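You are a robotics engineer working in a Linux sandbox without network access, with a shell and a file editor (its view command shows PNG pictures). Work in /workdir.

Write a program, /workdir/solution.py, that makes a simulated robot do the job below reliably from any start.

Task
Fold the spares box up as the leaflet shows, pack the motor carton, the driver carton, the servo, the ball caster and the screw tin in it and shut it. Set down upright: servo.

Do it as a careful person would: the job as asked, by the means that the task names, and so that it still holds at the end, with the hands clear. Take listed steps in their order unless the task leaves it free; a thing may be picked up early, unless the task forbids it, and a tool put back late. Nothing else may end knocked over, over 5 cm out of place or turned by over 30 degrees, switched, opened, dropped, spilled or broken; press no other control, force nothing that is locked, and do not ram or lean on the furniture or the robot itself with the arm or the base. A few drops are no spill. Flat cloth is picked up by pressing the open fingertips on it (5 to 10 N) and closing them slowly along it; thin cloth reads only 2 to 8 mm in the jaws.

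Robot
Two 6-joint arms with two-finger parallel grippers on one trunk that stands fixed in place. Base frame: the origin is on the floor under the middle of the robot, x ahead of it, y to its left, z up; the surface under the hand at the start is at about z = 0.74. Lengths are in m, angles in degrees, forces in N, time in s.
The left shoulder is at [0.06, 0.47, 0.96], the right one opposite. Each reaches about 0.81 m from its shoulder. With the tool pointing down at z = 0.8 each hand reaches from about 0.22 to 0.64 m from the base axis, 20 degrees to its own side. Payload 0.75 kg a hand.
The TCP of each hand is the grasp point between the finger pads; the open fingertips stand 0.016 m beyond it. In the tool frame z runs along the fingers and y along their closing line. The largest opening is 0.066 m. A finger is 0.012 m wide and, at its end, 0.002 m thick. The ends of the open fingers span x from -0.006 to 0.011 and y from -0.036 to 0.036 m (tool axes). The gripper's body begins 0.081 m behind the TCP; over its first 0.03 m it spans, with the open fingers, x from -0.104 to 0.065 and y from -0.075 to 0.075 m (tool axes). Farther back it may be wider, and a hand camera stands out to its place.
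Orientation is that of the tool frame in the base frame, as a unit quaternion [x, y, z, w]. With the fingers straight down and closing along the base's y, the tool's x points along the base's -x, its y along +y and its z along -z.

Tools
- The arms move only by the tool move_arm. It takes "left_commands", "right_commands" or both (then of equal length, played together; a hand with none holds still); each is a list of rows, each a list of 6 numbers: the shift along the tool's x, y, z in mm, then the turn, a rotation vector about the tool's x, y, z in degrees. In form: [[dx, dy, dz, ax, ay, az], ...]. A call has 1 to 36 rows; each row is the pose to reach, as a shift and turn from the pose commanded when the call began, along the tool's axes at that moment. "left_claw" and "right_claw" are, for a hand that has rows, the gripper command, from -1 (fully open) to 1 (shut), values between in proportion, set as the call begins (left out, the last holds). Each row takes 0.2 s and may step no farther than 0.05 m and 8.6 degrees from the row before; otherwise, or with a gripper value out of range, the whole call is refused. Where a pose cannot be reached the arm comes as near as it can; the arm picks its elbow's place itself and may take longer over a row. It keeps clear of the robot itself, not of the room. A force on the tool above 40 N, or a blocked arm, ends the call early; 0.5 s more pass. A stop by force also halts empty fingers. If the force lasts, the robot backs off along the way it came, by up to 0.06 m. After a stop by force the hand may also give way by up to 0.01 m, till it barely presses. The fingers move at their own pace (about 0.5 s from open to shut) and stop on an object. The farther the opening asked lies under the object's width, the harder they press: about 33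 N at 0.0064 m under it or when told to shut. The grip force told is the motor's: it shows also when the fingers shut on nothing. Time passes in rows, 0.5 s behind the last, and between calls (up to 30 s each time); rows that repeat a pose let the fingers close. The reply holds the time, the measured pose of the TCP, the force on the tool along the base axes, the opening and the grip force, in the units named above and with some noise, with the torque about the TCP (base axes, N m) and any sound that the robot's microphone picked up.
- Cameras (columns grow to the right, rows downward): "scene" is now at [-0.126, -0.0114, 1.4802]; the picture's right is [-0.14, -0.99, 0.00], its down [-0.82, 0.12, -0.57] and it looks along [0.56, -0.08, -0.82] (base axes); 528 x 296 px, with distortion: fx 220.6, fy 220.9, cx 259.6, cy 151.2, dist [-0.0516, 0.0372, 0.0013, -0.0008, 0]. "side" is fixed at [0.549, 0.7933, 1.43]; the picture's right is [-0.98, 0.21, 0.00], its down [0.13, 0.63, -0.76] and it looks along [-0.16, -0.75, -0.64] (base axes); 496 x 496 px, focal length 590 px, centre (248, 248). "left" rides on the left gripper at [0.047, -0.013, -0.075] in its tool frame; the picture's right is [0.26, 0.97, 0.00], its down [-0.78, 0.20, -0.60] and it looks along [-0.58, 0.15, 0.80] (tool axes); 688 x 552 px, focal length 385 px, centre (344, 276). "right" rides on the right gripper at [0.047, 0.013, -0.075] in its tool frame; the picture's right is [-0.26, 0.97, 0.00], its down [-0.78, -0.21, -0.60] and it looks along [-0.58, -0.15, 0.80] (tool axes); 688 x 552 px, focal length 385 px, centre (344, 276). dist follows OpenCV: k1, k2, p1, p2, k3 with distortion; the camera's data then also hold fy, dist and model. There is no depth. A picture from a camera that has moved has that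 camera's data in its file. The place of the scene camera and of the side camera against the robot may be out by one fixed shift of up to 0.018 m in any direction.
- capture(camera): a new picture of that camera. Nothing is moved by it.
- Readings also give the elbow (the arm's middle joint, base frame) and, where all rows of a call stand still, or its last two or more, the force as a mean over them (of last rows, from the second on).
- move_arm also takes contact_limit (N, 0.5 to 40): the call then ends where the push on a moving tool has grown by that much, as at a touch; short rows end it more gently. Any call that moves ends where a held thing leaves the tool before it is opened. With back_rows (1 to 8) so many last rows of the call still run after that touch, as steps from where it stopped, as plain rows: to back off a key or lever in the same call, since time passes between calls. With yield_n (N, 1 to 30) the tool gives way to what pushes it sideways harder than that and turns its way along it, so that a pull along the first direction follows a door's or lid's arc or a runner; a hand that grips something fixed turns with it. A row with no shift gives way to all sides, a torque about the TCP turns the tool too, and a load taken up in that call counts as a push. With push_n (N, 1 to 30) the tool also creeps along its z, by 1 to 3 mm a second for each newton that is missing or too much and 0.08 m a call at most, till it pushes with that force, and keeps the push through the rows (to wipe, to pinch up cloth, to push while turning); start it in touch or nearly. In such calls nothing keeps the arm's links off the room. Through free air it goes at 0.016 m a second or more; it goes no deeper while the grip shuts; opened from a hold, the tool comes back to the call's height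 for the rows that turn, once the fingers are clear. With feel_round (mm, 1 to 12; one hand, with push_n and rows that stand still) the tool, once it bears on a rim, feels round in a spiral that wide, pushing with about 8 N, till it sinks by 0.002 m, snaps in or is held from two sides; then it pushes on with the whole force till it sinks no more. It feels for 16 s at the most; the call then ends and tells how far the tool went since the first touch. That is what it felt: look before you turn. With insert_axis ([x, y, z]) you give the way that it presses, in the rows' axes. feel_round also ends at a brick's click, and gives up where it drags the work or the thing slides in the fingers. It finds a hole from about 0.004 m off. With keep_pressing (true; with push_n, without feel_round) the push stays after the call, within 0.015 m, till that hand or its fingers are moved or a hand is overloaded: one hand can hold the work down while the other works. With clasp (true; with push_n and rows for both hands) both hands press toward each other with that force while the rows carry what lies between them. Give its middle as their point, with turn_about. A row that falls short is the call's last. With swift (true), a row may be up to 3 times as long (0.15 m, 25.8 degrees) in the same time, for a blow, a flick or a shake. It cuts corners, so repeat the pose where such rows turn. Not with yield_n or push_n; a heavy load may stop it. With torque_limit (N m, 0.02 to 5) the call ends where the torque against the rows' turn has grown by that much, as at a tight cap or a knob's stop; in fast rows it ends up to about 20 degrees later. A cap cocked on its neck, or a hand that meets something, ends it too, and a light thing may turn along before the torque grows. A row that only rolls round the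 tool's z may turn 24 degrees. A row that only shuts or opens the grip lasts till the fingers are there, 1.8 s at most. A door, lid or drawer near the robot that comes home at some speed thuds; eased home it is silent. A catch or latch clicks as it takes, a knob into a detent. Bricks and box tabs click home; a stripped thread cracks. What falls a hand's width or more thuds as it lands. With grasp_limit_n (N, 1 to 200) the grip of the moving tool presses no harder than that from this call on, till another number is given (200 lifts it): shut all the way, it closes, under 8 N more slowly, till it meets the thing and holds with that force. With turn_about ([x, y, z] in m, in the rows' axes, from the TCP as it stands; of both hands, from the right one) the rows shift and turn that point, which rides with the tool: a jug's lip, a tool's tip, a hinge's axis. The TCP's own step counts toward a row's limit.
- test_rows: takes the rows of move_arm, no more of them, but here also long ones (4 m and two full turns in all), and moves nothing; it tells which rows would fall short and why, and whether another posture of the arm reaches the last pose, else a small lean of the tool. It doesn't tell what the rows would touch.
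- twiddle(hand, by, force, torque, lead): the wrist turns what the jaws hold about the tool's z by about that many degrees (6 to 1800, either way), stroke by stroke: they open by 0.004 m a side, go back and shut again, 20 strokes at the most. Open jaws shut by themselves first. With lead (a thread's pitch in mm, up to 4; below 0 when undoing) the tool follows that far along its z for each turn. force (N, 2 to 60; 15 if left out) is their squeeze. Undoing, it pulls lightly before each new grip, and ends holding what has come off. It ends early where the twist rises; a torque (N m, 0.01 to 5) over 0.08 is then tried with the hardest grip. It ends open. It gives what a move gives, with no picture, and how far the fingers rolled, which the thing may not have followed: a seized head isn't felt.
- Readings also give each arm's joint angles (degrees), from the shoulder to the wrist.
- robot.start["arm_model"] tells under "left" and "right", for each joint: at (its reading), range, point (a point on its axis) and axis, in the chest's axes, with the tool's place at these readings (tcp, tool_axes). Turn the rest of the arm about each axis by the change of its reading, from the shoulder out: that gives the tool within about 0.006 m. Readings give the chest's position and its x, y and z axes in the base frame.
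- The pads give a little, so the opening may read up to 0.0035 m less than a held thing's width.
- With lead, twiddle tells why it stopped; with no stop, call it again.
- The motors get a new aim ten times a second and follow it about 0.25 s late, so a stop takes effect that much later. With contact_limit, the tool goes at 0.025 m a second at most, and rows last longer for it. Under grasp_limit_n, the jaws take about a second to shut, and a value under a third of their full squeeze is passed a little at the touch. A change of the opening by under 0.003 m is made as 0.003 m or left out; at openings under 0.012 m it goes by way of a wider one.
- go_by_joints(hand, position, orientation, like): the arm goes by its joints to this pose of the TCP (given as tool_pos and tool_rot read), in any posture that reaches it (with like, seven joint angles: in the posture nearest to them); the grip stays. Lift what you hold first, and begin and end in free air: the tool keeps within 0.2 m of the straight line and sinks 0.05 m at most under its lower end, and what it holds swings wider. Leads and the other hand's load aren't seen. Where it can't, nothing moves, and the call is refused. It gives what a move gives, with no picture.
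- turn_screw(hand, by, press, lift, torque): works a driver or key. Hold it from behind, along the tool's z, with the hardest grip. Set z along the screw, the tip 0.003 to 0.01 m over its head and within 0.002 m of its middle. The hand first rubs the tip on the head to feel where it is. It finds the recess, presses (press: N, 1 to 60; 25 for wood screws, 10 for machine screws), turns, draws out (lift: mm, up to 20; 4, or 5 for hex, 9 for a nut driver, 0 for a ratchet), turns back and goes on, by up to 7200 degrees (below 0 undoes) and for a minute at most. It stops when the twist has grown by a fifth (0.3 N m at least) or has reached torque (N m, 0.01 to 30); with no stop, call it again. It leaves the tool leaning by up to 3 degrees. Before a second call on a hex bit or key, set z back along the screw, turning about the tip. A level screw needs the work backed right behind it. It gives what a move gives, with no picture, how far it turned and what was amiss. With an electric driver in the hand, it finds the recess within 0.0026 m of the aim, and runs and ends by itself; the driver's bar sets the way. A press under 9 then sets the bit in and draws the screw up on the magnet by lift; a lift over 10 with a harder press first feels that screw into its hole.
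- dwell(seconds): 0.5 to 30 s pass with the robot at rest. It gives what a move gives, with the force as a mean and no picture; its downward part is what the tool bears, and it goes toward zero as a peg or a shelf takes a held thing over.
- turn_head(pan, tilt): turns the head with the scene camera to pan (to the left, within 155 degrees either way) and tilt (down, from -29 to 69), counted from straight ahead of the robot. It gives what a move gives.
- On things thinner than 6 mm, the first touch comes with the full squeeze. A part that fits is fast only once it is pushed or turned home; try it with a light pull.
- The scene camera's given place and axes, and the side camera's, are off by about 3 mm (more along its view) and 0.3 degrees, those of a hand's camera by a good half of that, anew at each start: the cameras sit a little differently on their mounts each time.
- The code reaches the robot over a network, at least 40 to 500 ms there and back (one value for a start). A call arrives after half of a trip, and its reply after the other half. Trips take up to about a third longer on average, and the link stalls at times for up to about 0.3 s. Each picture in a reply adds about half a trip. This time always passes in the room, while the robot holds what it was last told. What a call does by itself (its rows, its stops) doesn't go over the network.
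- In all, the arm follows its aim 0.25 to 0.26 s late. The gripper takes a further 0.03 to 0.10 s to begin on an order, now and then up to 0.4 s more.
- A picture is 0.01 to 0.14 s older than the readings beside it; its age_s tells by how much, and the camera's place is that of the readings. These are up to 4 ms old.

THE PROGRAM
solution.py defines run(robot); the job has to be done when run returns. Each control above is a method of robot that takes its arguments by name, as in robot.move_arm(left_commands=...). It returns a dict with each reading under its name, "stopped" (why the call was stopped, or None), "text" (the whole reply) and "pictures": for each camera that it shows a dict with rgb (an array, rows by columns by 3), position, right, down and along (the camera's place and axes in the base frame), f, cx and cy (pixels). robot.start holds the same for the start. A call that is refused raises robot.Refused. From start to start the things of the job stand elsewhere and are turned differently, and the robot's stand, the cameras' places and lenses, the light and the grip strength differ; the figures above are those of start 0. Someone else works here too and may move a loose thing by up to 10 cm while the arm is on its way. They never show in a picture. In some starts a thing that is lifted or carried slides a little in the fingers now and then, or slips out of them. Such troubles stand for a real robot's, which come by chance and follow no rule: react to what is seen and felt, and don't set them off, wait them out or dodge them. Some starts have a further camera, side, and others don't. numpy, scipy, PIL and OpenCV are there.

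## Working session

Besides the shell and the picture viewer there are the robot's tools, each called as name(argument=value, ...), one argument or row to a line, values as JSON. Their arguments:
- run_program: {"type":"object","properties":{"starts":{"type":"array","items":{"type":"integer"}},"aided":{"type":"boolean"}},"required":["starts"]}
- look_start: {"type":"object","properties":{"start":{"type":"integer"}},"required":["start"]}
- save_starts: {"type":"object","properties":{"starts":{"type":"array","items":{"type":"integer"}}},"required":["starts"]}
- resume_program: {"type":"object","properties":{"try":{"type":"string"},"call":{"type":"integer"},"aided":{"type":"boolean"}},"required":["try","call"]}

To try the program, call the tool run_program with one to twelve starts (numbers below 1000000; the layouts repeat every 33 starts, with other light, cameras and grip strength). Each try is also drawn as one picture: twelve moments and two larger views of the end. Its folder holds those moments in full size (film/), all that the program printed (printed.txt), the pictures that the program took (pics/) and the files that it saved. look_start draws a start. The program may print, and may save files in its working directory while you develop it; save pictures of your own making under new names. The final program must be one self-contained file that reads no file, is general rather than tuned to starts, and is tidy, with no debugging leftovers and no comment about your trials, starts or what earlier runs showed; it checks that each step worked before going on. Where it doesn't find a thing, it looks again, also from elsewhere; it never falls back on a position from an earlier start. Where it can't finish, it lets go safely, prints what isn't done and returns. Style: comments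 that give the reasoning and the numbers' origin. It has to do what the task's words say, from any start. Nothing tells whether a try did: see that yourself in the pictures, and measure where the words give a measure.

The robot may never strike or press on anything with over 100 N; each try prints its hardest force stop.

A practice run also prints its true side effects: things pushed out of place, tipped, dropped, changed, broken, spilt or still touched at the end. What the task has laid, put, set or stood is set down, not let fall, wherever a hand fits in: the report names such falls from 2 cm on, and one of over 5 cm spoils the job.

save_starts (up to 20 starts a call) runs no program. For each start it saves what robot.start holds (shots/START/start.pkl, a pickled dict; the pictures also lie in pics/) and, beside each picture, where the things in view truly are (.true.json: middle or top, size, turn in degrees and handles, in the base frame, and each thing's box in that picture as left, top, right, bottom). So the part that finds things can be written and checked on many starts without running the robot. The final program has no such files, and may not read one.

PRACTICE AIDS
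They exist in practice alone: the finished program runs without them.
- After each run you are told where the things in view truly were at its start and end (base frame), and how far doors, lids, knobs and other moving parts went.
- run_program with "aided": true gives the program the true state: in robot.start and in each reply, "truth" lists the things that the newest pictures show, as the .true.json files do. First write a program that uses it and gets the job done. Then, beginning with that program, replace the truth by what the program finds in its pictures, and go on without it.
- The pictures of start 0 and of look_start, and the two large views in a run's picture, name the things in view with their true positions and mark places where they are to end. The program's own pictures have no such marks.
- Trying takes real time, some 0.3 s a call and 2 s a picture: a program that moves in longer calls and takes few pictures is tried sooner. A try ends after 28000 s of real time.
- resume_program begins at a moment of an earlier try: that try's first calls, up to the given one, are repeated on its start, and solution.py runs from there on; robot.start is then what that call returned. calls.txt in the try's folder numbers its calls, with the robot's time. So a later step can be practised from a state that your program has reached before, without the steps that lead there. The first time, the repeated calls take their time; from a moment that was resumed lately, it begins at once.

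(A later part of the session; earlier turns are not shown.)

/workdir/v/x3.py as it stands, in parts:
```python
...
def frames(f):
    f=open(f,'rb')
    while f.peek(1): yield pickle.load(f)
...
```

```bash
cd /workdir; for s in 1029 1030 1031 1032; do echo "=== $s"; sed -n '/MARK 9/,$p' runs/077_start$s/log.txt | cut -c1-170 | head -42; done
```

```text
=== 1029
852 MARK 9 pack the five things t1773
865 up (0.361 0.001 0) tip[3, 60, 131] F[4, -2, 0] w0.0 rim=82 inner=99 lid=11
872 stop (0.361 0.004 0) tip[1, -82, 23] F[-1, 0, -1] w60.5 inner=98 lid=12
875   press [ 0. -2. -3.] [2. 2. 0.] (0.361 0.003 0) tip[2, 58, 56] F[1, 3, -5] w59.8 nBE=90 back=91 lid=56 fBE=90
876   press [-0. -3. -3.] [2. 1. 0.] (0.361 0.003 0) tip[2, 56, 55] F[-3, 8, 0] w59.8 lid=59
876 lid 60 (0.361 0.003 0) tip[2, 56, 55] F[-3, 8, 0] w59.8 
880 SABOTAGE (0.361 -0.001 0) tip[0, -55, 67] F[2, 4, -1] w65.9 lid=76
881   press [ 0. -0. -2.] [-1. -1. -3.] (0.361 -0.001 0) tip[-1, -56, 57] F[2, 2, 6] w65.9 flap=59 lid=82
882   press [ 1.  1. -2.] [-1. -2. -0.] (0.361 -0.001 0) tip[-1, -57, 53] F[0, 0, 9] w65.9 flap=46 lid=84
883   press [ 1.  2. -4.] [-0. -0.  3.] (0.361 -0.001 0) tip[0, -55, 50] F[-2, -4, 12] w65.5 flap=35 lid=86
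884   press [ 2.  2. -7.] [1. 2. 5.] (0.362 0.001 0) tip[1, -53, 50] F[-11, -15, 14] w65.5 flap=32
885   press [ 2.  2. -9.] [2. 3. 5.] (0.363 0.001 0) tip[2, -52, 49] F[4, 6, 18] w65.5 flap=33
885 home (0.363 0.001 0) tip[2, -52, 49] F[4, 6, 18] w65.5 
893 seated (0.364 0.010 0) tip[2, -72, 52] F[-4, -9, 21] w65.9 back=88 flap=36 lid=89
900 look err(-0.9 -2.7 -0.1) back=48/50 lid=50/50 flap=62/55 fBE=84/89 (0.361 0.006 -0)
913 up (0.365 0.002 0) tip[4, 64, 64] F[1, 2, 4] w0.0 back=90 flap=55 lid=38
920 stop (0.373 0.006 1) tip[0, -83, 24] F[-4, -2, 0] w60.5 nBE=89 back=83 flap=52 lid=63 fBE=89
923   press [-0. -1. -8.] [ 6. -6. 15.] (0.373 0.009 0) tip[6, 50, 70] F[-6, 12, 21] w58.7 back=91 flap=58 lid=80 fBE=90
924   press [ -0.  -1. -10.] [ 6. -7. 14.] (0.374 0.009 0) tip[6, 49, 69] F[-3, 8, 21] w58.0 
924 lid 60 (0.374 0.009 0) tip[6, 49, 69] F[-3, 8, 21] w58.0 
926 taken (0.374 0.009 0) tip[0, -48, 92] F[7, 11, 0] w47.5 nBE=90 flap=52 lid=84
928 backing (0.374 0.009 1) tip[6, 58, 76] F[2, -2, 8] w58.7 back=89 flap=48 lid=85
929   press [-0.  0. -1.] [ 0. -2. -2.] (0.374 0.009 1) tip[0, -47, 83] F[11, 16, -2] w47.5 
930   press [-0.  0.  1.] [-1. -2. -4.] (0.374 0.009 1) tip[-1, -42, 79] F[-9, -13, 1] w47.5 
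931   press [-0.  0.  2.] [ 0. -2. -3.] (0.374 0.009 1) tip[0, -38, 79] F[-10, -14, 1] w47.5 
932   press [-0. -0.  2.] [ 1. -0. -0.] (0.374 0.009 1) tip[1, -34, 81] F[-11, -16, 1] w47.5 
934   press [-0.  0.  0.] [-0.  2.  4.] (0.374 0.009 1) tip[0, -34, 79] F[11, 16, -3] w47.5 
935   press [ 0.  0. -0.] [-1.  1.  1.] (0.374 0.010 1) tip[-1, -35, 71] F[11, 15, -4] w47.5 
936   press [ 0.  0. -1.] [0. 1. 2.] (0.374 0.010 1) tip[0, -37, 65] F[12, 14, -3] w47.5 
937   press [ 1.  1. -3.] [0. 1. 4.] (0.374 0.010 1) tip[0, -37, 64] F[9, 11, 0] w47.5 flap=40 lid=86
938   press [ 1.  1. -4.] [1. 1. 2.] (0.374 0.010 1) tip[1, -37, 62] F[-1, 2, 11] w47.2 flap=32 lid=87
939 entered (0.374 0.010 1) tip[1, -37, 62] F[-1, 2, 11] w47.2 flap=31
941   press [-0. -0. -1.] [ 0. -1. -3.] (0.374 0.010 1) tip[0, -56, 57] F[11, 14, -3] w65.9 flap=39 lid=86
942   press [-0.  0. -2.] [ 0. -1.  1.] (0.374 0.010 1) tip[0, -56, 54] F[0, 0, 1] w65.9 
943   press [ 0.  1. -4.] [ 1. -0.  3.] (0.374 0.010 1) tip[1, -55, 50] F[-6, -8, 10] w65.9 flap=28 lid=87
944   press [ 1.  2. -7.] [1. 0. 4.] (0.373 0.010 1) tip[1, -55, 49] F[-1, -5, 15] w65.5 flap=17
945   press [ 1.  3. -9.] [1. 0. 4.] (0.373 0.010 1) tip[1, -54, 48] F[-3, -8, 20] w65.5 lid=89
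945 home (0.373 0.010 1) tip[1, -54, 48] F[-3, -8, 20] w65.5 
953 seated (0.396 0.541 1) tip[-3, -79, 31] F[2, 2, 4] w65.9 back=85 rim=83 inner=96 flap=37 lid=44
960 UPSET the box does not look as it should (0.396 0.541 1) nBE=85
963 things screw[-50,20,13] ball [-2,-5,14] motor[49,-31,18] drive[-46,-40,12] servo[1,-40,18]
964 UPSET the box does not look as it should (0.396 0.541 1) 
=== 1030
813 MARK 9 pack the five things t1671
827 up (0.360 0.001 0) tip[1, 62, 127] F[-2, 3, -2] w0.0 lid=11
834 stop (0.360 0.002 0) tip[0, -82, 23] F[-1, -2, 0] w60.3 
837   press [-0. -2. -3.] [2. 2. 0.] (0.361 0.002 0) tip[2, 58, 56] F[-1, 4, -6] w59.7 lid=57 nBE=90 back=91 fBE=90
838   press [-0. -2. -2.] [ 1.  1. -1.] (0.361 0.002 0) tip[1, 56, 54] F[-8, 10, 6] w60.3 lid=60
838 lid 60 (0.361 0.002 0) tip[1, 56, 54] F[-8, 10, 6] w60.3 
842 SABOTAGE (0.360 -0.002 0) tip[0, -54, 67] F[3, 5, 0] w66.0 lid=75
843   press [-0.  0. -2.] [-0. -2. -3.] (0.360 -0.002 0) tip[0, -57, 57] F[4, 5, 6] w66.0 flap=60 lid=82
844   press [-0.  0. -1.] [-0.  0. -1.] (0.360 -0.002 0) tip[0, -55, 53] F[-11, -14, 4] w65.7 flap=47 lid=84
845   press [ 0.  0. -3.] [1. 1. 3.] (0.360 -0.002 0) tip[1, -54, 50] F[3, 2, 10] w66.0 flap=39 lid=86
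846   press [ 0.  0. -5.] [1. 3. 5.] (0.361 -0.001 0) tip[1, -52, 49] F[-4, -5, 18] w65.7 flap=32 lid=86
847   press [-0. -1. -6.] [2. 4. 5.] (0.361 0.000 0) tip[2, -51, 49] F[8, 11, 16] w66.0 back=89
847 home (0.361 0.000 0) tip[2, -51, 49] F[8, 11, 16] w66.0 
855 seated (0.361 0.017 0) tip[-6, -82, 28] F[4, 3, 5] w66.0 flap=65 lid=78
862 look err(-2.9 -3.0 -0.5) back=47/51 lid=53/50 (0.359 0.013 -0)
874 up (0.365 0.000 1) tip[4, 65, 63] F[-1, 5, 3] w0.0 flap=62 lid=38 back=90
881 stop (0.365 0.002 0) tip[1, -82, 24] F[-2, -1, 0] w60.3 lid=60 nBE=89 back=84 fBE=89
884   press [-0. -1. -1.] [ 0.  1. -3.] (0.365 0.002 0) tip[0, 57, 53] F[0, 4, -7] w60.6 flap=57 lid=62 back=89
885   press [-1. -0.  0.] [-0.  1. -2.] (0.365 0.002 0) tip[0, 56, 53] F[-2, 3, -8] w60.6 
885 lid 60 (0.365 0.002 0) tip[0, 56, 53] F[-2, 3, -8] w60.6 
887 taken (0.367 -0.001 1) tip[0, -48, 94] F[-2, -4, -2] w47.4 flap=60 lid=68 back=88
889 backing (0.367 -0.004 0) tip[0, 63, 62] F[1, 0, -2] w60.6 flap=64 lid=68 back=86
890   press [-0.  0. -2.] [ 1. -1. -1.] (0.367 -0.003 0) tip[1, -47, 85] F[11, 16, -1] w47.7 flap=70 lid=74 back=85
891   press [-0.  1. -1.] [ 0. -3. -3.] (0.368 -0.002 0) tip[0, -43, 80] F[-10, -16, 3] w47.7 flap=81
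892   press [ 0.  2. -0.] [ 1. -4. -2.] (0.368 -0.002 0) tip[1, -40, 80] F[-12, -20, 2] w48.0 flap=88
893   press [-0.  2. -0.] [ 1. -2. -1.] (0.368 -0.002 0) tip[1, -36, 80] F[-11, -20, 2] w48.0 flap=98
895   press [-0.  2. -1.] [1. 1. 2.] (0.368 -0.001 0) tip[1, -35, 77] F[12, 13, -2] w48.0 flap=105 lid=76
896   press [-1.  2. -1.] [1. 1. 1.] (0.368 -0.001 0) tip[1, -36, 71] F[13, 12, -1] w48.0 lid=78
897   press [-1.  1. -1.] [1. 0. 0.] (0.368 -0.001 0) tip[1, -37, 64] F[12, 11, -3] w48.0 lid=81 back=86
898   press [-1.  2. -1.] [ 1. -1.  1.] (0.368 -0.001 0) tip[1, -39, 60] F[13, 11, -4] w48.0 flap=102 lid=83
899   press [-1.  2. -1.] [ 0. -1.  0.] (0.368 0.000 0) tip[0, -39, 60] F[8, 3, 1] w48.0 
900 entered (0.368 0.000 0) tip[0, -39, 60] F[8, 3, 1] w48.0 
902   press [-0. -0. -1.] [-0. -2. -3.] (0.367 0.000 0) tip[0, -57, 57] F[12, 15, -4] w65.7 flap=90 lid=89
903   press [-0. -1. -0.] [-1.  0. -2.] (0.367 0.000 0) tip[-1, -55, 51] F[3, 0, 6] w65.7 
904   press [-0. -1.  0.] [ 0.  0. -1.] (0.368 0.000 0) tip[0, -54, 47] F[-12, -14, 5] w65.4 flap=88 nW=87 lid=91 back=87
905   press [-1. -2.  0.] [2. 1. 1.] (0.368 0.000 0) tip[2, -54, 45] F[4, 5, 6] w65.7 
906   press [-1. -1.  0.] [-1. -1. -1.] (0.367 -0.001 0) tip[-1, -56, 43] F[12, 11, -1] w65.7 flap=87 lid=93 nBE=90 fBE=90
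906 home (0.367 -0.001 0) tip[-1, -56, 43] F[12, 11, -1] w65.7 
914 seated (0.367 -0.001 0) tip[0, -70, 48] F[10, 14, 21] w65.4 flap=84 nS=89 fS=89 rim=86 inner=95
921 look err(-2.9 2.1 -0.1) rim=82/86 back=90/87 lid=90/94 flap=90/84 nBE=84/90 fBE=84/90 (0.364 -0.003 -1)
921 MARK 10 shut the lid t1925
924 things screw[-47,40,13] ball [5,46,14] motor[51,10,18] drive[-49,-23,12] servo[6,-20,18]
=== 1031
886 MARK 9 pack the five things t1677
900 up (0.356 0.003 0) tip[1, 62, 128] F[0, 0, -2] w0.0 inner=104 lid=12
905 stop (0.356 0.004 0) tip[1, -82, 24] F[-4, -3, 1] w60.3 inner=102
908   press [-1. -1. -2.] [ 3.  1. -0.] (0.356 0.003 0) tip[3, 57, 55] F[2, 4, -5] w59.8 nBE=90 back=91 lid=58 fBE=90
909   press [-1. -1. -2.] [ 1.  1. -0.] (0.356 0.003 0) tip[1, 56, 55] F[-2, 6, 0] w60.0 lid=60
909 lid 60 (0.356 0.003 0) tip[1, 56, 55] F[-2, 6, 0] w60.0 
913 SABOTAGE (0.356 0.000 1) tip[3, -49, 83] F[0, -3, 11] w66.2 nBE=89 back=84 flap=56 lid=73 fBE=89
914   press [  1.   3. -13.] [ 4.  6. 21.] (0.357 0.000 1 t1) tip[4, -49, 81] F[-1, -7, 26] w66.3 lid=75
915   press [  2.   3. -14.] [ 5.  8. 25.] (0.358 0.001 1 t5) tip[5, -47, 78] F[-6, -11, 33] w66.4 back=85 flap=55 lid=79
916 # stopped in row 1 (right hand): the force on the tool passed its limit at 40 N (the readings are from after the stop); the commanded pose is now the measured one
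916 stop L (0.359 0.002 1 t6) tip[3, 69, 60] F[2, 0, 0] w60.0 flap=57
916 stop R (0.359 0.002 1 t6) tip[6, -45, 80] F[-2, -4, 5] w66.1 
916 UPSET stopped in row 1 (right hand): the force on the tool passed its limit at 40 N (the readings are from after the stop); the commanded pose is now the measured one
921 things screw[-46,38,13] ball [6,41,14] motor[52,8,18] drive[-45,-21,12] servo[8,-19,18]
922 look err(6.2 -2.5 -2.1) rim=82/77 inner=97/102 back=90/85 lid=90/73 flap=90/58 nBE=84/89 fBE=84/89 (0.379 -0.015 1)
926 UPSET the box does not look as it should (0.369 -0.011 3) nBE=85 back=46 lid=39 fBE=85
929 things screw[-46,38,13] ball [6,41,14] motor[52,8,18] drive[-45,-21,12] servo[8,-19,18]
930 look err(5.3 -4.1 -2.1) rim=82/77 inner=97/102 back=90/46 lid=90/39 flap=90/56 (0.378 -0.017 1)
934 UPSET the box does not look as it should (0.369 -0.011 3) 
937 things screw[-46,38,13] ball [6,41,14] motor[52,8,18] drive[-45,-21,12] servo[8,-19,18]
938 look err(3.8 -4.3 -2.1) rim=82/77 inner=97/102 back=90/46 lid=90/39 flap=90/56 (0.377 -0.017 1)
942 look err(-0.9 -2.8 0.4) rim=82/77 inner=97/102 back=70/46 lid=7/39 flap=90/56 (0.372 -0.016 3)
956 up (0.357 0.003 0) tip[0, 62, 128] F[5, -1, -2] w0.0 inner=103 lid=51
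963 stop (0.358 0.004 0) tip[0, -83, 23] F[-1, -3, -1] w60.3 inner=102
966   press [ 1. -2. -9.] [ 5. -8. 18.] (0.360 0.002 0) tip[5, 48, 73] F[-6, 6, 18] w58.4 back=84 lid=73 fBE=89
967   press [  1.  -1. -10.] [ 5. -8. 16.] (0.360 0.002 0) tip[5, 47, 71] F[-3, 2, 22] w57.3 lid=78
967 lid 60 (0.360 0.002 0) tip[5, 47, 71] F[-3, 2, 22] w57.3 
969 taken (0.360 0.004 0) tip[1, -47, 93] F[-2, -3, -3] w47.4 nBE=89 back=86 flap=54 lid=86
971 backing (0.360 0.004 0) tip[4, 57, 77] F[2, -4, 6] w58.6 flap=52
972   press [-1. -1. -1.] [ 1. -0. -2.] (0.360 0.004 0) tip[1, -46, 84] F[13, 17, -4] w47.4 
973   press [-1. -1.  1.] [-1.  0. -3.] (0.360 0.005 0) tip[-1, -40, 81] F[-10, -13, 1] w47.4 
974   press [-0. -1.  1.] [-0. -2. -1.] (0.360 0.005 0) tip[0, -38, 81] F[-12, -15, 1] w47.4 
975   press [ 0. -0.  1.] [-1. -1. -1.] (0.360 0.005 0) tip[-1, -35, 81] F[-11, -15, 0] w47.4 
977   press [-1. -1.  1.] [2. 2. 1.] (0.360 0.005 0) tip[2, -33, 77] F[13, 16, -4] w47.4 
978   press [-1. -1.  1.] [0. 1. 1.] (0.360 0.005 0) tip[0, -36, 71] F[13, 15, -4] w47.4 
979   press [-1. -1. -1.] [1. 2. 4.] (0.360 0.005 0) tip[1, -36, 68] F[10, 13, -2] w47.4 flap=47 lid=87
980   press [-0. -0. -4.] [1. 2. 5.] (0.360 0.005 0) tip[1, -36, 65] F[9, 11, 1] w47.3 flap=38 lid=88
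981   press [ 0.  1. -6.] [0. 0. 3.] (0.360 0.005 0) tip[0, -38, 63] F[-6, -5, 9] w46.6 flap=29
982 entered (0.360 0.005 0) tip[0, -38, 63] F[-6, -5, 9] w46.6 
984   press [-1. -1. -1.] [ 1. -1. -3.] (0.360 0.005 0) tip[1, -56, 57] F[12, 14, -4] w66.0 flap=42 lid=88
985   press [-0. -0. -1.] [-1. -0.  0.] (0.360 0.005 0) tip[-1, -55, 53] F[4, 3, 8] w65.8 
986   press [ 1.  1. -4.] [-1. -0.  3.] (0.360 0.005 0) tip[-1, -55, 51] F[-12, -15, 10] w65.6 flap=29 lid=90
=== 1032
900 MARK 9 pack the five things t2017
912 up (0.356 0.003 0) tip[1, 62, 130] F[-2, 2, 0] w0.0 lid=11 inner=101
919 stop (0.357 0.004 0) tip[0, -82, 24] F[0, 0, -1] w60.3 lid=12 inner=100
922   press [-1. -2. -2.] [ 3.  2. -1.] (0.357 0.004 0) tip[3, 58, 55] F[-2, 8, 0] w60.1 lid=57 nBE=90 back=91 fBE=90
923   press [-1. -2. -2.] [ 2.  1. -0.] (0.357 0.004 0) tip[2, 57, 55] F[-1, 6, -5] w59.8 lid=60
923 lid 60 (0.357 0.004 0) tip[2, 57, 55] F[-1, 6, -5] w59.8 
927 SABOTAGE (0.359 0.001 1) tip[3, -50, 83] F[5, 4, 14] w66.1 flap=56 lid=73 nBE=89 back=84 fBE=89
928   press [  2.   3. -14.] [ 4.  6. 21.] (0.360 0.002 1 t1) tip[4, -49, 81] F[0, -6, 25] w66.4 flap=56 lid=74
929   press [  2.   3. -14.] [ 5.  8. 25.] (0.361 0.002 1 t5) tip[5, -47, 78] F[-5, -10, 34] w66.4 lid=79 back=85
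930   press [  2.   3. -14.] [ 6. 10. 29.] (0.362 0.003 1 t9) tip[6, -45, 76] F[-4, -10, 35] w66.4 flap=54 lid=83
931 # stopped in row 1 (right hand): the force on the tool passed its limit at 40 N (the readings are from after the stop); the commanded pose is now the measured one
931 stop L (0.363 0.003 2 t10) tip[5, 69, 62] F[1, 2, 2] w60.3 flap=57
931 stop R (0.363 0.003 2 t10) tip[7, -43, 77] F[-3, -7, 5] w66.1 
931 UPSET stopped in row 1 (right hand): the force on the tool passed its limit at 40 N (the readings are from after the stop); the commanded pose is now the measured one
936 things screw[-46,35,13] ball [7,41,14] motor[54,6,18] drive[-45,-24,12] servo[7,-20,18]
937 look err(-2.7 -1.2 -0.4) back=90/85 lid=90/74 flap=90/58 nBE=84/89 fBE=84/89 (0.376 -0.014 3)
941 look err(-4.5 -1.2 0.7) back=42/48 lid=49/44 flap=90/56 (0.375 -0.014 4)
955 up (0.360 0.002 -1) tip[1, 66, 60] F[0, 3, 2] w0.0 lid=38 nBE=90 back=91 fBE=90 inner=101
962 stop (0.361 0.003 0) tip[1, -83, 23] F[-1, -2, 0] w60.5 lid=56 back=86 inner=99
965   press [ 1. -3. -9.] [ 3. -6. 16.] (0.363 0.007 1) tip[3, 49, 72] F[-8, 10, 18] w58.6 flap=60 lid=82 back=88
966   press [  1.  -3. -10.] [ 4. -8. 16.] (0.363 0.007 1) tip[4, 47, 71] F[-8, 8, 23] w57.8 flap=63 lid=80 back=90
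966 lid 60 (0.363 0.007 1) tip[4, 47, 71] F[-8, 8, 23] w57.8 
968 taken (0.364 0.007 1) tip[1, -48, 93] F[2, 5, -2] w47.5 flap=54 lid=83
970 backing (0.364 0.007 0) tip[5, 56, 78] F[5, -4, 8] w58.6 flap=53
971   press [-0. -0. -1.] [ 1. -1. -2.] (0.364 0.007 0) tip[1, -46, 84] F[11, 16, -3] w47.5 
972   press [-0. -1.  0.] [-2.  0. -3.] (0.364 0.007 0) tip[-2, -40, 81] F[-9, -15, 2] w47.5 
973   press [-0. -0.  1.] [ 0. -1. -1.] (0.364 0.007 0) tip[0, -37, 81] F[-11, -15, 1] w47.5 
974   press [-0. -0.  1.] [-0. -1. -0.] (0.364 0.007 0) tip[0, -34, 81] F[-10, -15, 1] w47.5 lid=84
976   press [-0. -0.  0.] [1. 1. 1.] (0.364 0.007 0) tip[1, -35, 77] F[12, 16, -3] w47.5 back=89
977   press [-0. -1.  0.] [-0.  1.  0.] (0.364 0.007 0) tip[0, -36, 70] F[12, 16, -4] w47.5 
978   press [ 0.  0. -2.] [-1.  1.  4.] (0.364 0.007 0) tip[-1, -36, 67] F[11, 14, -1] w47.3 flap=48 lid=85
979   press [ 1.  1. -3.] [0. 1. 2.] (0.364 0.007 0) tip[0, -38, 61] F[9, 12, 5] w47.3 flap=27 lid=88
980   press [ 1.  1. -3.] [1. 1. 1.] (0.364 0.007 0) tip[1, -38, 61] F[-3, -1, 9] w47.3 flap=24
981 entered (0.364 0.007 0) tip[1, -38, 61] F[-3, -1, 9] w47.3 
983   press [-1. -1. -0.] [ 1. -0. -4.] (0.364 0.007 0) tip[1, -55, 56] F[11, 16, -4] w65.9 flap=39 lid=87
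984   press [-1. -1. -1.] [-0.  0.  1.] (0.364 0.007 0) tip[0, -54, 55] F[11, 14, -4] w65.9 
985   press [-1. -1. -2.] [1. 1. 3.] (0.364 0.007 0) tip[1, -54, 50] F[1, 3, 9] w65.7 flap=29 lid=88 back=88
986   press [-0. -0. -5.] [1. 1. 4.] (0.364 0.007 0) tip[1, -54, 49] F[2, 1, 15] w65.5 flap=21 lid=89
987   press [-0.  0. -7.] [1. 1. 4.] (0.364 0.007 0) tip[1, -54, 48] F[-3, -6, 13] w65.5 
987 home (0.364 0.007 0) tip[1, -54, 48] F[-3, -6, 13] w65.5 
995 seated (0.365 0.014 0) tip[1, -72, 50] F[-5, -7, 19] w65.9 flap=42 lid=88 nBE=89 back=85 fBE=89
1002 look err(-6.9 -1.7 -1.0) back=43/50 lid=56/52 flap=62/47 (0.364 0.008 -1)
```

```bash
cd /workdir; for s in 1029 1030 1031 1032 1033 1034; do echo "=== $s"; sed -n '/TOPPLE/,/MARK 9/p' runs/077_start$s/log.txt | grep -i "servo\|UPSET\|MARK" | grep -v "match\|find" | cut -c1-110 | head -24; done
```

```text
=== 1029
760 TOPPLED servo 90 [ 0.348 -0.143  0.75 ] 38.0
764 inspect servo 0.85 LYING (0.361 0.003 0) 
768 inspect servo 0.86 LYING (0.361 0.003 0) 
772 before servo 0.88 1.4 (0.361 0.003 0) 
780 SABOTAGE servo laid in (0.361 0.003 0) 
786 in box servo 0.75 True [-1.  2.] LYING (0.361 0.003 0) 
790 before servo 0.71 4.1 (0.361 0.003 0) 
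808 inspect servo 0.87 LYING (0.360 -0.001 1) 
812 before servo 0.85 4.5 (0.360 -0.001 1) 
830 inspect servo 0.81 (0.360 -0.001 1) 
834 before servo 0.89 0.0 (0.360 -0.001 1) 
847 in box servo 0.75 True [0. 0.] (0.360 -0.001 1) 
852 MARK 9 pack the five things t1773
=== 1030
=== 1031
762 before servo 0.81 1.0 (0.355 0.001 0) 
772 inspect servo 0.88 (0.355 0.001 0) 
776 before servo 0.83 1.4 (0.355 0.001 0) 
788 TOPPLED servo 90 [ 0.503 -0.163  0.75 ] -149.0
792 inspect servo 0.88 LYING (0.355 0.001 0) 
796 inspect servo 0.88 LYING (0.355 0.001 0) 
800 before servo 0.85 0.0 (0.355 0.001 0) 
807 SABOTAGE servo laid in (0.355 0.001 0) 
813 in box servo 0.88 True [1. 1.] LYING (0.355 0.001 0) 
817 before servo 0.76 3.2 (0.355 0.001 0) 
838 inspect servo 0.89 LYING (0.355 0.000 0) 
842 before servo 0.84 2.2 (0.355 0.000 0) 
860 inspect servo 0.84 (0.355 0.000 0) 
864 inspect servo 0.84 (0.355 0.000 0) 
868 before servo 0.76 1.0 (0.355 0.000 0) 
881 in box servo 0.82 True [-2. -1.] (0.355 0.000 0) 
886 MARK 9 pack the five things t1677
=== 1032
792 TOPPLED servo 90 [ 0.399 -0.119  0.75 ] -147.0
796 inspect servo 0.75 LYING (0.356 0.002 0) 
800 inspect servo 0.76 LYING (0.356 0.002 0) 
806 before servo 0.78 3.6 (0.356 0.002 0) 
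816 inspect servo 0.79 LYING (0.356 0.002 0) 
820 before servo 0.88 1.4 (0.356 0.002 0) 
827 SABOTAGE servo laid in (0.356 0.002 0) 
833 in box servo 0.80 True [1. 0.] LYING (0.356 0.002 0) 
837 before servo 0.86 3.0 (0.356 0.002 0) 
855 inspect servo 0.81 LYING (0.356 0.002 0) 
859 before servo 0.77 2.2 (0.356 0.002 0) 
878 inspect servo 0.68 (0.356 0.002 0) 
882 before servo 0.76 1.0 (0.356 0.002 0) 
895 in box servo 0.78 True [-1.  1.] (0.356 0.002 0) 
900 MARK 9 pack the five things t2017
=== 1033
746 before servo 0.76 1.0 (0.352 0.003 0) 
756 inspect servo 0.85 (0.352 0.003 0) 
760 before servo 0.81 3.2 (0.352 0.003 0) 
770 TOPPLED servo 90 [ 0.334 -0.186  0.75 ] -139.0
774 inspect servo 0.89 LYING (0.352 0.003 0) 
778 inspect servo 0.88 LYING (0.352 0.003 0) 
782 before servo 0.87 1.0 (0.352 0.003 0) 
789 SABOTAGE servo laid in (0.352 0.003 0) 
795 in box servo 0.83 True [-1. -1.] LYING (0.352 0.003 0) 
799 before servo 0.61 7.3 (0.352 0.003 0) 
818 inspect servo 0.88 LYING (0.352 0.003 0) 
822 before servo 0.86 3.2 (0.352 0.003 0) 
840 inspect servo 0.82 (0.352 0.003 0) 
844 before servo 0.89 1.4 (0.352 0.003 0) 
857 in box servo 0.74 True [-1. -2.] (0.352 0.003 0) 
862 MARK 9 pack the five things t1722
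=== 1034
837 before servo 0.84 1.0 (0.360 0.002 -1) 
849 inspect servo 0.71 (0.360 0.002 -1) 
853 before servo 0.84 1.0 (0.360 0.002 -1) 
862 TOPPLED servo 90 [ 0.455 -0.127  0.75 ] -175.0
866 inspect servo 0.71 LYING (0.360 0.002 -1) 
870 inspect servo 0.75 LYING (0.360 0.002 -1) 
874 before servo 0.78 3.2 (0.360 0.002 -1) 
881 SABOTAGE servo laid in (0.360 0.002 -1) 
887 in box servo 0.77 True [2. 1.] LYING (0.360 0.002 -1) 
891 before servo 0.69 5.9 (0.360 0.002 -1) 
912 inspect servo 0.83 LYING (0.360 0.002 -1) 
916 before servo 0.81 1.4 (0.360 0.002 -1) 
934 inspect servo 0.64 (0.360 0.002 -1) 
938 before servo 0.73 2.2 (0.360 0.002 -1) 
953 in box servo 0.70 True [-3. -2.] (0.360 0.002 -1) 
958 MARK 9 pack the five things t1920
```

```bash
cd /workdir; sed -n '/def crease_flap/,/def on_lid/p' src/f_fold.py; sed -n '/def press(/,/^    def [a-z_]*(self.*):$/p' src/b_arm.py src/f_fold.py | head -40; sed -n '/def take_front/,/def squeeze_front/p' src/f_fold.py | head -40; cat src/c_box.py
```

```text
    def crease_flap(self):
        """Clamp the flap from its free edge and turn it over the lid, but only so far that it rests at
        62 degrees: the lid has no catch, and is held shut by the flap's spring against the front wall."""
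        hand, back = "left", self.angles["back"] + 0.75 * self.angles["lid"]
        T = self.hold_flap(back, 10)
        self.come(hand, T, 0.056, way=-T[:3, 2], check=False)
        self.grip(hand, 0)
        self.note("flap clamp", hand)
        if self.arms[hand].width < 0.001:
            raise Upset("the flap is not between the fingers")
        self.follow(hand, [self.hold_flap(back, a) for a in np.linspace(10, 106, 24)], step=0.02)
        self.note("flap over", hand)
        # Folded over the lid, the flap hardly shows against it; the jaws tell that it has come along.
        self.angles["flap"] = 62 if self.arms[hand].width > 0.001 else 20
        self.soak()
        self.follow(hand, [self.hold_flap(back, a) for a in np.linspace(106, 62, 8)], step=0.02)
        self.grip(hand, 0.024)
        self.follow(hand, [self.hold_flap(back, 62, 60)])

    # -------- shutting the lid

    def behind_lid(self, back, lid, off=0.0):
        """The shut fingers against the lid; close to its hinge if that is already creased."""
        frame = fold({"back": back, "lid": lid})["lid"]
        pitch = np.interp(back + lid, [35, 100], [5, 35]) * DEG
        reach = np.interp(lid, [15, 40], [np.interp(back + lid, [50, 100], [232, 205]), 138])
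        return self.at(apply(frame, [0, reach, -off]), [0, -np.cos(pitch), -np.sin(pitch)], -Z)

    def span(self, point, lid, way, width):
        """One fingertip on a point, and the other on the lid, that `way` along it from there."""
        frame = fold({"back": 90, "lid": lid})["lid"]
        _, v, z = apply(inv(frame), point)
        closing = way * unit(point - apply(frame, [0, v + way * np.sqrt((1000 * width) ** 2 - z ** 2), 0]))
        return self.at(point, np.cross(closing, U), closing, fingertip(way, width))

    def over_hinge(self, lid, off=0.0):
        return self.span(np.array([0, 78.5 + off, 36]), lid, 1, 0.06)

    def over_flap(self, lid, flap):
        return self.span(apply(fold({"back": 90, "lid": lid, "flap": flap})["flap"], [0, 286, 0]), lid, -1, 0.047)

    def before_front(self, off=0.0, height=24):
        return self.at([0, -78.5 - off, height], lean(0, -45), -U)

    def on_lid(self, height):
    def press(self, hand, poses, push, most=20, width=None):
        """Go from pose to pose against a spring. The force that it takes (up to `most`) is found from
        the arm's give, which is far steadier than the force readings, and is returned."""
        arm, push = self.arms[hand], np.array(push, float)
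        for T in poses:
            self.follow(hand, [T], step=0.008, width=width, hold=0, push=push, firm=False, onward=True)
            C, points, axes = arm.chain(arm.q)
            J = np.cross(axes, apply(C, TIP) - points)
            push = push + 0.6 * np.linalg.solve(J.T / arm.STIFF @ J, apply(T, TIP) - apply(arm.now, TIP))
            push *= min(1, most / max(np.linalg.norm(push), 1e-6))
            self.note("  press %s %s" % (push.round(), (1000 * (apply(arm.now, TIP) - apply(T, TIP))).round()), hand)
        return push

    def settle(self, hand, T, within=0.001, tries=3):
    def take_front(self, hand, u=0, height=22):
        """Clamp the standing front wall from above. True if it is as thin as it should be."""
        self.come(hand, self.at([u, -73, height], -Z, V), 0.03)
        self.grip(hand, 0)
        return 2 * CARD / 1000 < self.arms[hand].width < FRONT_WALL

    # -------- the lid's creases

    def tip_back(self, place):
        """Tip the empty tray over its rear edge, so that the table bends the back wall up."""
        hand = "left"
        self.take_front(hand)
        self.carry(hand, place)
        self.roll(hand, (0, 76.5), -U, 88, 15, step=0.02)
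        self.soak()
        self.note("tipped", hand)
        self.roll(hand, (0, 76.5), U, 88, 15, step=0.025)
        self.grip(hand, 0.04)
        self.rise(hand)

    def hold_wing(self, s, angle, off=0.0):
        """Tool pose with that wing between the pads, or `off` it; 25 degrees askew, to clear the lid."""
        frame = fold({**self.angles, ("wing", s): angle})["wing", s]
        along = -frame[:3, :3] @ (np.cos(25 * DEG) * V + np.sin(25 * DEG) * s * U)
        return self.at(apply(frame, [114 * s, 230, CARD / 2]) - off * along, along, s * frame[:3, 2])

    def crease_wing(self, s):
        """Clamp the wing from the lid's free end and turn it in to 150 degrees, so that it rests at 87
        and will pass inside the side wall. True if it has stayed between the pads."""
        hand, start = "left", max(self.angles["wing", s], 15 * s)
        T = self.hold_wing(s, start)
        self.come(hand, T, 0.056, way=-T[:3, 2], check=False)
        self.grip(hand, 0)
        self.note("wing clamp", hand)
        self.follow(hand, [self.hold_wing(s, a) for a in np.linspace(start, 150, 24)], step=0.008)
        self.note("wing over", hand)
        held = self.arms[hand].width > 0.001
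        self.soak()
        self.follow(hand, [self.hold_wing(s, a) for a in np.linspace(150, 88, 10)], step=0.01)
        self.grip(hand, 0.024)


# ---------------------------------------------------------------- the blank

# Box frame, in mm: origin under the middle of the floor, u across towards the side wall
# that is far from the robot, v towards the lid, z up. Sizes were measured on the blank.
CARD = 3.0
FRONT_WALL = 0.0115     # m: the rolled front wall is three layers of card, and has some play
U, V, Z = np.eye(3)
NEAR, FAR, FRONT, REAR = -1, 1, -1, 1


def mirrored(half):
    """A whole outline from its half on the far side."""
    return half + [(-u, v) for u, v in reversed(half)]


def blank():
    """Each panel's parent, a point of its crease, its way out from there and its outline."""
    panels = {
        "floor": (None, (0, 0), V, mirrored([(91.5, -76.5), (91.5, 76.5)])),
        "front": ("floor", (0, -76.5), -V, mirrored([(94.3, -121.5), (94.3, -76.5)])),
        "rim": ("front", (0, -121.5), -V, mirrored([(89.9, -128.5), (90, -121.5)])),
        "inner": ("rim", (0, -128.5), -V, mirrored([(33, -171.7), (35, -175), (67, -175), (69, -171.7),
                                                    (87.3, -171.7), (89.9, -128.5)])),
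        "back": ("floor", (0, 76.5), V, mirrored([(92.5, 76.5), (92.5, 121.7)])),
        "lid": ("back", (0, 121.7), V, mirrored([(88.2, 121.7), (88.2, 265)])),
        "flap": ("lid", (0, 265), V, mirrored([(82.7, 265), (70.7, 302)])),
    }
    for s in (NEAR, FAR):
        def flip(points):
            return [(s * u, v) for u, v in points[::s]]
        panels["side", s] = ("floor", (91.5 * s, 0), s * U,
                             flip([(91.5, -74.3), (137.5, -74.3), (137.5, 74.3), (91.5, 74.3)]))
        panels["ear", s, FRONT] = (("side", s), (115 * s, -73.5), -V, flip(
            [(95.7, -132.3), (125.5, -132.3), (136, -112.3), (136, -73.5), (95.7, -73.5)]))
        panels["ear", s, REAR] = (("side", s), (115 * s, 73.5), V, flip(
            [(95.2, 73.5), (135.7, 73.5), (135.7, 106), (125.7, 126.2), (95.2, 126.2)]))
        panels["wing", s] = ("lid", (87 * s, 200), s * U, flip(
            [(87, 128), (95, 129.8), (103, 135), (110, 143), (117, 154), (124.7, 167.5),
             (124.7, 243.8), (87, 258.5)]))
    return panels


PANELS = blank()
CREASES = list(PANELS)[1:]


def fold(angles):
    """Where each panel of the flat blank goes (4 x 4, mm) at these crease angles (degrees)."""
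    frames = {"floor": np.eye(4)}
    for name in CREASES:
        parent, point, out, _ = PANELS[name]
        R = turn(np.cross(out, Z), angles.get(name, 0) * DEG)
        p = np.r_[point, CARD / 2]
        frames[name] = frames[parent] @ pose(R, p - R @ p)
    return frames
```

```bash
cd /workdir/v; cat t_crop.py; python - <<'EOF'
from x3 import *
for r in ('077_start1029','077_start1030'):
    print([(h['n'],h['cam']) for h in frames('/workdir/runs/'+r+'/shots.pk') if h['n']>850][:40])
EOF
```

```text
"""crop round a thing: t_crop.py name RUN:call ..."""
from x3 import *
name={'s':'servo','c':'ball caster'}[sys.argv[1]];tiles=[]
for a in sys.argv[2:]:
    run,n=a.split(':');run='%s_start%s'%tuple(run.split('_'));S=load_shots(run,lambda h:h['n']==int(n))[-1];im=S['pic']['rgb']
    v=View(S['pic'],S['brown'],S['camera']);c=apply(S['gauge'],S['things'][name]['centre']);x,y=v.project(c).round().astype(int)
    w=int(0.05*v.focal[0]/np.linalg.norm(c-v.camera[:3,3]))
    im=np.pad(im,((w,w),(w,w),(0,0)))[y:y+2*w,x:x+2*w];im=cv2.resize(im,(300,300),interpolation=cv2.INTER_CUBIC).copy();cv2.putText(im,a,(4,16),0,.5,(255,255,0),1);tiles.append(im)
while len(tiles)%5: tiles.append(tiles[0]*0)
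cv2.imwrite('/workdir/pics/t.png',np.vstack([np.hstack(tiles[i:i+5]) for i in range(0,len(tiles),5)])[...,::-1])
[(851, 'left'), (852, 'scene'), (853, 'scene'), (856, 'scene'), (858, 'scene'), (896, 'scene'), (899, 'left'), (900, 'scene'), (903, 'scene'), (905, 'scene'), (927, 'side'), (933, 'side'), (939, 'side'), (956, 'scene'), (959, 'left'), (960, 'scene'), (964, 'scene'), (967, 'scene'), (970, 'scene'), (973, 'scene'), (976, 'scene')]
[(858, 'scene'), (861, 'left'), (862, 'scene'), (865, 'scene'), (867, 'scene'), (888, 'side'), (894, 'side'), (900, 'side'), (917, 'scene'), (920, 'left'), (921, 'scene'), (925, 'side'), (926, 'scene')]
```

```bash
cd /workdir; for s in 1033 1034; do echo "=== $s"; sed -n '/MARK 9/,$p' runs/077_start$s/log.txt | grep -v "  press" | cut -c1-170 | head -36; done; echo; cat runs/07[1246]_*/log.txt | grep " home \| entered " | sed 's/.*\(home\|entered\).*tip\[\(.*\)\] F.*/\1 \2/' | awk '{print $1,$4}' | sort | uniq -c
```

```text
=== 1033
862 MARK 9 pack the five things t1722
874 up (0.353 0.003 0) tip[0, 61, 127] F[2, 1, -1] w0.0 lid=12 rim=79 inner=101
881 stop (0.353 0.003 0) tip[0, -82, 23] F[-1, -2, -1] w60.5 inner=100
885 lid 60 (0.353 0.003 0) tip[1, 56, 55] F[-1, 6, -6] w59.7 
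889 SABOTAGE (0.355 -0.001 0) tip[3, -50, 85] F[-4, -8, 13] w66.2 nBE=89 back=84 lid=72 fBE=89 flap=56
891 # stopped in row 1 (right hand): the force on the tool passed its limit at 40 N (the readings are from after the stop); the commanded pose is now the measured one
891 stop L (0.357 0.002 1) tip[5, 67, 61] F[0, 0, 0] w59.9 lid=73
891 stop R (0.357 0.002 1) tip[6, -47, 83] F[0, -1, 3] w66.0 
891 UPSET stopped in row 1 (right hand): the force on the tool passed its limit at 40 N (the readings are from after the stop); the commanded pose is now the measured one
896 things screw[-45,36,13] ball [7,39,14] motor[55,7,18] drive[-45,-20,12] servo[8,-22,18]
897 look err(2.0 -2.2 -0.8) rim=82/79 inner=97/100 back=30/84 lid=54/72 flap=90/58 nBE=84/89 fBE=84/89 (0.374 -0.014 1)
901 look err(-3.1 -2.0 -0.2) rim=82/79 inner=97/100 back=51/46 lid=30/37 flap=90/56 (0.369 -0.014 2)
915 up (0.357 0.002 0) tip[1, 57, 83] F[2, -1, -2] w0.0 back=80 lid=49
922 stop (0.358 0.003 0) tip[2, -82, 24] F[-1, -1, -2] w60.5 
926 lid 60 (0.358 0.003 0) tip[7, 50, 70] F[-3, 7, 21] w58.4 
928 taken (0.358 0.003 0) tip[2, -49, 93] F[-1, -2, -2] w47.5 back=88 lid=80
930 backing (0.358 0.003 0) tip[7, 58, 77] F[3, -4, 8] w58.9 back=88 lid=75
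941 entered (0.357 0.004 0) tip[0, -39, 62] F[-4, -9, 8] w47.1 
947 home (0.357 0.004 0) tip[1, -53, 49] F[5, 8, 14] w66.0 
955 seated (0.358 0.011 0) tip[2, -72, 51] F[4, 1, 23] w65.9 back=85 flap=34
962 look err(-2.7 -2.8 -0.9) back=46/50 lid=54/52 flap=62/49 (0.364 0.007 -1)
975 up (0.356 0.001 0) tip[3, 64, 63] F[-3, 5, 4] w0.0 nBE=90 back=91 lid=38 fBE=90 flap=49
981 stop (0.356 0.003 0) tip[1, -82, 23] F[-2, -4, -1] w60.5 nBE=89 back=81 lid=62 fBE=89 flap=43 inner=99
985 lid 60 (0.357 0.004 0) tip[8, 50, 69] F[0, 6, 21] w58.1 
987 taken (0.356 0.004 0) tip[-1, -49, 94] F[-9, -12, -3] w47.5 lid=82 flap=49
989 backing (0.356 0.003 0) tip[7, 59, 76] F[4, -2, 6] w59.0 lid=79
1000 entered (0.356 0.003 0) tip[0, -37, 62] F[2, 3, 11] w47.1 lid=88
1006 home (0.355 0.003 0) tip[0, -53, 49] F[4, 8, 20] w66.0 
1014 seated (0.356 0.011 0) tip[2, -71, 51] F[-5, -9, 22] w66.0 back=85 flap=37
1021 look err(-1.8 -2.5 -0.9) back=47/50 lid=53/52 flap=62/48 (0.362 0.007 -1)
1032 up (0.357 0.001 0) tip[3, 64, 63] F[-4, 6, 4] w0.0 nBE=90 back=90 lid=39 fBE=90 rim=81 flap=48
1039 stop (0.357 0.003 0) tip[1, -82, 24] F[0, -1, -2] w60.5 nBE=89 back=82 lid=62 fBE=89 flap=42
1043 lid 60 (0.358 0.005 0) tip[7, 51, 69] F[-2, 9, 24] w57.8 
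1045 taken (0.358 0.004 0) tip[1, -48, 93] F[0, -1, -2] w47.5 back=89 lid=85 flap=49
1047 backing (0.358 0.004 0) tip[6, 58, 75] F[5, -4, 7] w58.6 lid=84
1058 entered (0.358 0.004 1) tip[0, -37, 62] F[1, 3, 10] w47.3 flap=25
=== 1034
958 MARK 9 pack the five things t1920
972 up (0.361 0.002 0) tip[0, 61, 127] F[1, 0, -3] w0.0 inner=100 lid=12
977 stop (0.361 0.003 0) tip[1, -82, 24] F[-3, -3, -1] w60.5 inner=99
981 lid 60 (0.362 0.003 0) tip[1, 57, 54] F[-3, 8, 0] w60.1 
985 SABOTAGE (0.362 -0.001 1) tip[5, -49, 86] F[2, -2, 15] w66.3 back=84 nBE=89 flap=54 lid=72 fBE=89
989 # stopped in row 1 (right hand): the force on the tool passed its limit at 40 N (the readings are from after the stop); the commanded pose is now the measured one
989 stop L (0.364 0.001 1 t8) tip[4, 70, 61] F[1, 2, 1] w60.1 flap=55
989 stop R (0.364 0.001 1 t8) tip[8, -44, 81] F[0, -1, 5] w65.9 
989 UPSET stopped in row 1 (right hand): the force on the tool passed its limit at 40 N (the readings are from after the stop); the commanded pose is now the measured one
994 things screw[-47,37,13] ball [6,41,14] motor[52,7,18] drive[-47,-19,12] servo[10,-22,18]
995 look err(0.7 -2.1 0.2) back=60/84 lid=24/73 flap=90/54 nBE=84/89 fBE=84/89 (0.373 -0.012 3)
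999 look err(1.7 -2.5 -0.5) back=40/47 lid=49/42 flap=90/54 (0.374 -0.012 2)
1013 up (0.362 0.001 0) tip[1, 68, 59] F[-6, 5, 0] w0.0 back=90 nBE=90 inner=100 lid=38 fBE=90
1020 stop (0.364 0.002 0) tip[0, -83, 23] F[-2, -2, 0] w60.5 back=87 inner=98 lid=52
1024 lid 60 (0.365 0.003 0) tip[4, 49, 69] F[-2, 6, 22] w56.9 
1026 taken (0.365 0.003 0) tip[1, -48, 94] F[3, 4, -1] w47.6 flap=53 lid=81
1028 backing (0.365 0.003 0) tip[4, 58, 76] F[5, -4, 7] w58.1 lid=75
1039 entered (0.365 0.003 0) tip[0, -37, 60] F[0, 2, 10] w46.4 flap=16
1045 home (0.365 0.003 0) tip[0, -54, 49] F[-5, -5, 20] w65.5 
1052 seated (0.311 -0.021 53) tip[3, -70, 51] F[9, 9, 21] w65.1 back=85 rim=84 nBE=89 inner=95 flap=2 lid=92 fBE=89 nW=87
1059 look err(22.0 2.0 -13.1) rim=82/85 inner=97/94 back=90/58 lid=90/53 flap=90/23 nBE=84/89 fBE=84/87 (0.321 -0.005 39)
1059 MARK 10 shut the lid t2144
1062 things screw[-43,42,13] ball [13,44,14] motor[55,10,18] drive[-46,-17,12] servo[10,-19,18]
1064 end (0.310 -0.023 52) back=58 rim=85 inner=94 flap=23 lid=53 fBE=87
1064 {'front': 89, 'nS': 89, 'back': 58, 'rim': 85, 'nFE': 90, 'fS': 89, 'nBE': 89, 'inner': 94, 'fFE': 90, 'flap': 23, 'fW': 87, 'lid': 53, 'fBE': 87, 'nW': 87}
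1064 END t2153 cpu90

      1 entered 57
      6 entered 58
      9 entered 59
      6 entered 60
      3 entered 61
      1 home 42
      7 home 43
     15 home 44
      2 home 45
      1 home 62
      3 home 63
      1 home 64
      2 home 65
      1 home 66
```

```bash
cd /workdir; grep " home .*tip\[[^]]*, 6[0-9]\]" runs/07[1246]_*/log.txt | cut -c1-150; echo; for f in runs/076_*/log.txt runs/074_*/log.txt; do grep -B1 " home (" $f | grep press | tail -1 | cut -c1-100; done; sed -n '/MARK 9/,$p' runs/077_start1033/log.txt | grep -v "  press" | tail -22 | cut -c1-170
```

```text
runs/074_start1013/log.txt:821 home (0.361 -0.001 0) tip[4, -47, 65] F[-2, -3, 35] w65.5 
runs/076_start1017/log.txt:879 before home (0.360 0.000 -1) tip[-2, -46, 63] F[-11, -16, 1] w47.9 flap=91 lid=85
runs/076_start1018/log.txt:824 before home (0.360 -0.001 0) tip[0, -45, 63] F[-6, -10, 4] w47.7 flap=92 back=87 lid=84
runs/076_start1020/log.txt:778 before home (0.356 0.000 -1) tip[0, -44, 66] F[-10, -12, 2] w47.5 flap=91
runs/076_start1024/log.txt:834 before home (0.359 0.001 0) tip[-1, -44, 65] F[-11, -15, 2] w47.5 back=87 flap=92
runs/076_start1025/log.txt:842 before home (0.361 0.001 0) tip[-1, -46, 63] F[-11, -16, 2] w46.8 flap=91 lid=84
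runs/076_start1026/log.txt:855 before home (0.358 0.001 -1) tip[-1, -44, 64] F[-9, -11, 3] w47.6 lid=84 flap=92
runs/076_start1027/log.txt:839 before home (0.360 0.000 0) tip[-2, -45, 62] F[-10, -15, 2] w47.6 flap=91 lid=85

885   press [-0. -0.  1.] [ 1.  0. -0.] (0.360 0.000 -1) tip[1, -55, 44] F[8, 12, -4] w66.1 
830   press [ 0.  0. -1.] [ 1.  0. -0.] (0.360 -0.001 0) tip[1, -55, 44] F[-5, -5, -2] w65.9 
784   press [-0. -1. -1.] [-2. -1.  0.] (0.356 -0.001 -1) tip[-2, -56, 44] F[-2, -3, -1] w65.9 
840   press [-0. -1. -0.] [-0. -1. -1.] (0.359 0.001 0) tip[0, -56, 43] F[4, 6, 0] w66.0 flap=87 lid
848   press [ 0.  0. -1.] [-2. -1. -0.] (0.361 0.001 0) tip[-2, -56, 44] F[0, 0, -6] w65.5 lid=92
861   press [-1. -1. -0.] [ 0. -1. -1.] (0.358 0.001 -1) tip[0, -56, 44] F[11, 13, -5] w66.0 lid=93
845   press [ 0.  0. -1.] [-0. -1. -0.] (0.360 0.000 0) tip[0, -56, 44] F[2, 3, 0] w66.1 
780   press [-0. -0. -0.] [-0.  0. -1.] (0.359 -0.004 0) tip[0, -55, 44] F[-8, -13, 4] w65.9 back=87
733   press [-1. -0. -2.] [-2. -1. -1.] (0.359 -0.001 0) tip[-2, -56, 43] F[-3, -5, 4] w66.0 
800   press [-1. -2. -0.] [-1.  0. -1.] (0.363 -0.005 -1) tip[-1, -55, 43] F[6, 8, -5] w65.5 
839   press [-1. -1. -1.] [-1.  2. -1.] (0.360 -0.005 0) tip[-1, -53, 43] F[2, 1, -5] w65.5 
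778   press [-0. -0. -1.] [ 0. -1.  0.] (0.361 -0.002 0) tip[0, -56, 44] F[-5, -6, -2] w65.5 lid=92
803   press [-1. -1.  1.] [ 2. -3.  0.] (0.364 0.001 0) tip[2, -58, 45] F[-1, -1, -7] w65.5 
783   press [-1. -1. -1.] [ 1. -0.  0.] (0.359 -0.001 -1) tip[1, -55, 45] F[1, 3, -5] w66.0 
883   press [ 0. -0.  1.] [-3. -1. -2.] (0.379 0.062 6) tip[-3, -55, 42] F[16, 21, -4] w66.1 
729   press [-1. -1. -1.] [-0.  0.  0.] (0.360 0.001 1) tip[0, -54, 44] F[11, 14, -6] w65.9 
761   press [-1. -2.  1.] [-0. -1. -1.] (0.360 -0.001 0) tip[0, -56, 44] F[2, 2, -6] w66.0 
844   press [-1. -1.  1.] [ 0. -0.  0.] (0.359 -0.001 0) tip[0, -55, 44] F[9, 10, -6] w65.9 lid=92
1182 home (0.357 0.004 0) tip[1, -53, 49] F[-14, -20, 14] w65.8 
1190 seated (0.357 0.011 1) tip[1, -72, 51] F[-2, -5, 22] w66.0 back=85 flap=34
1197 look err(-3.5 -2.4 -1.5) back=45/50 lid=55/52 flap=62/44 (0.362 0.007 -0)
1210 up (0.359 0.000 0) tip[3, 65, 61] F[-4, 7, 3] w0.0 nBE=90 back=90 lid=38 fBE=90 flap=44 inner=99
1217 stop (0.359 0.004 0) tip[3, -81, 25] F[3, 0, -2] w60.5 nBE=89 back=83 lid=63 fBE=89 flap=40 inner=98
1221 lid 60 (0.359 0.007 -1) tip[8, 51, 69] F[-2, 8, 23] w57.6 
1223 taken (0.358 0.007 -1) tip[0, -48, 92] F[-2, -2, -2] w47.5 nBE=91 lid=85 fBE=90 flap=45
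1225 backing (0.358 0.006 -1) tip[7, 58, 75] F[4, -4, 6] w58.4 
1236 entered (0.358 0.007 0) tip[0, -38, 62] F[0, 0, 8] w47.1 
1242 home (0.358 0.007 0) tip[2, -53, 49] F[-10, -14, 9] w66.0 
1250 seated (0.357 0.011 0) tip[1, -73, 51] F[-10, -15, 22] w66.0 back=85 flap=41
1257 look err(-4.2 -2.5 -1.2) back=44/50 lid=57/52 flap=62/44 (0.361 0.007 -1)
1267 up (0.360 -0.001 0) tip[3, 64, 61] F[-3, 8, 2] w0.0 back=91 lid=39 flap=44 inner=99
1274 stop (0.361 0.003 0) tip[1, -82, 23] F[1, 0, -3] w60.5 back=84 lid=62 flap=40 inner=98
1278 lid 60 (0.360 0.007 0) tip[8, 51, 69] F[-2, 8, 24] w58.2 
1280 taken (0.359 0.007 0) tip[0, -48, 92] F[7, 9, 0] w47.3 back=91 lid=84 flap=46
1282 backing (0.359 0.006 0) tip[7, 59, 76] F[3, -4, 6] w58.9 
1293 entered (0.359 0.007 0) tip[1, -37, 62] F[1, 4, 10] w47.3 
1299 home (0.359 0.007 0) tip[0, -53, 49] F[-11, -10, 8] w66.0 
1307 seated (0.359 0.012 0) tip[1, -73, 51] F[-8, -13, 21] w66.0 back=85 flap=42
File "/workdir/src/h_job.py", line 313, in do | File "/workdir/src/h_job.py", line 307, in insist dev.GiveUp: the step keeps going wrong
1309 END t2593 cpu108
```

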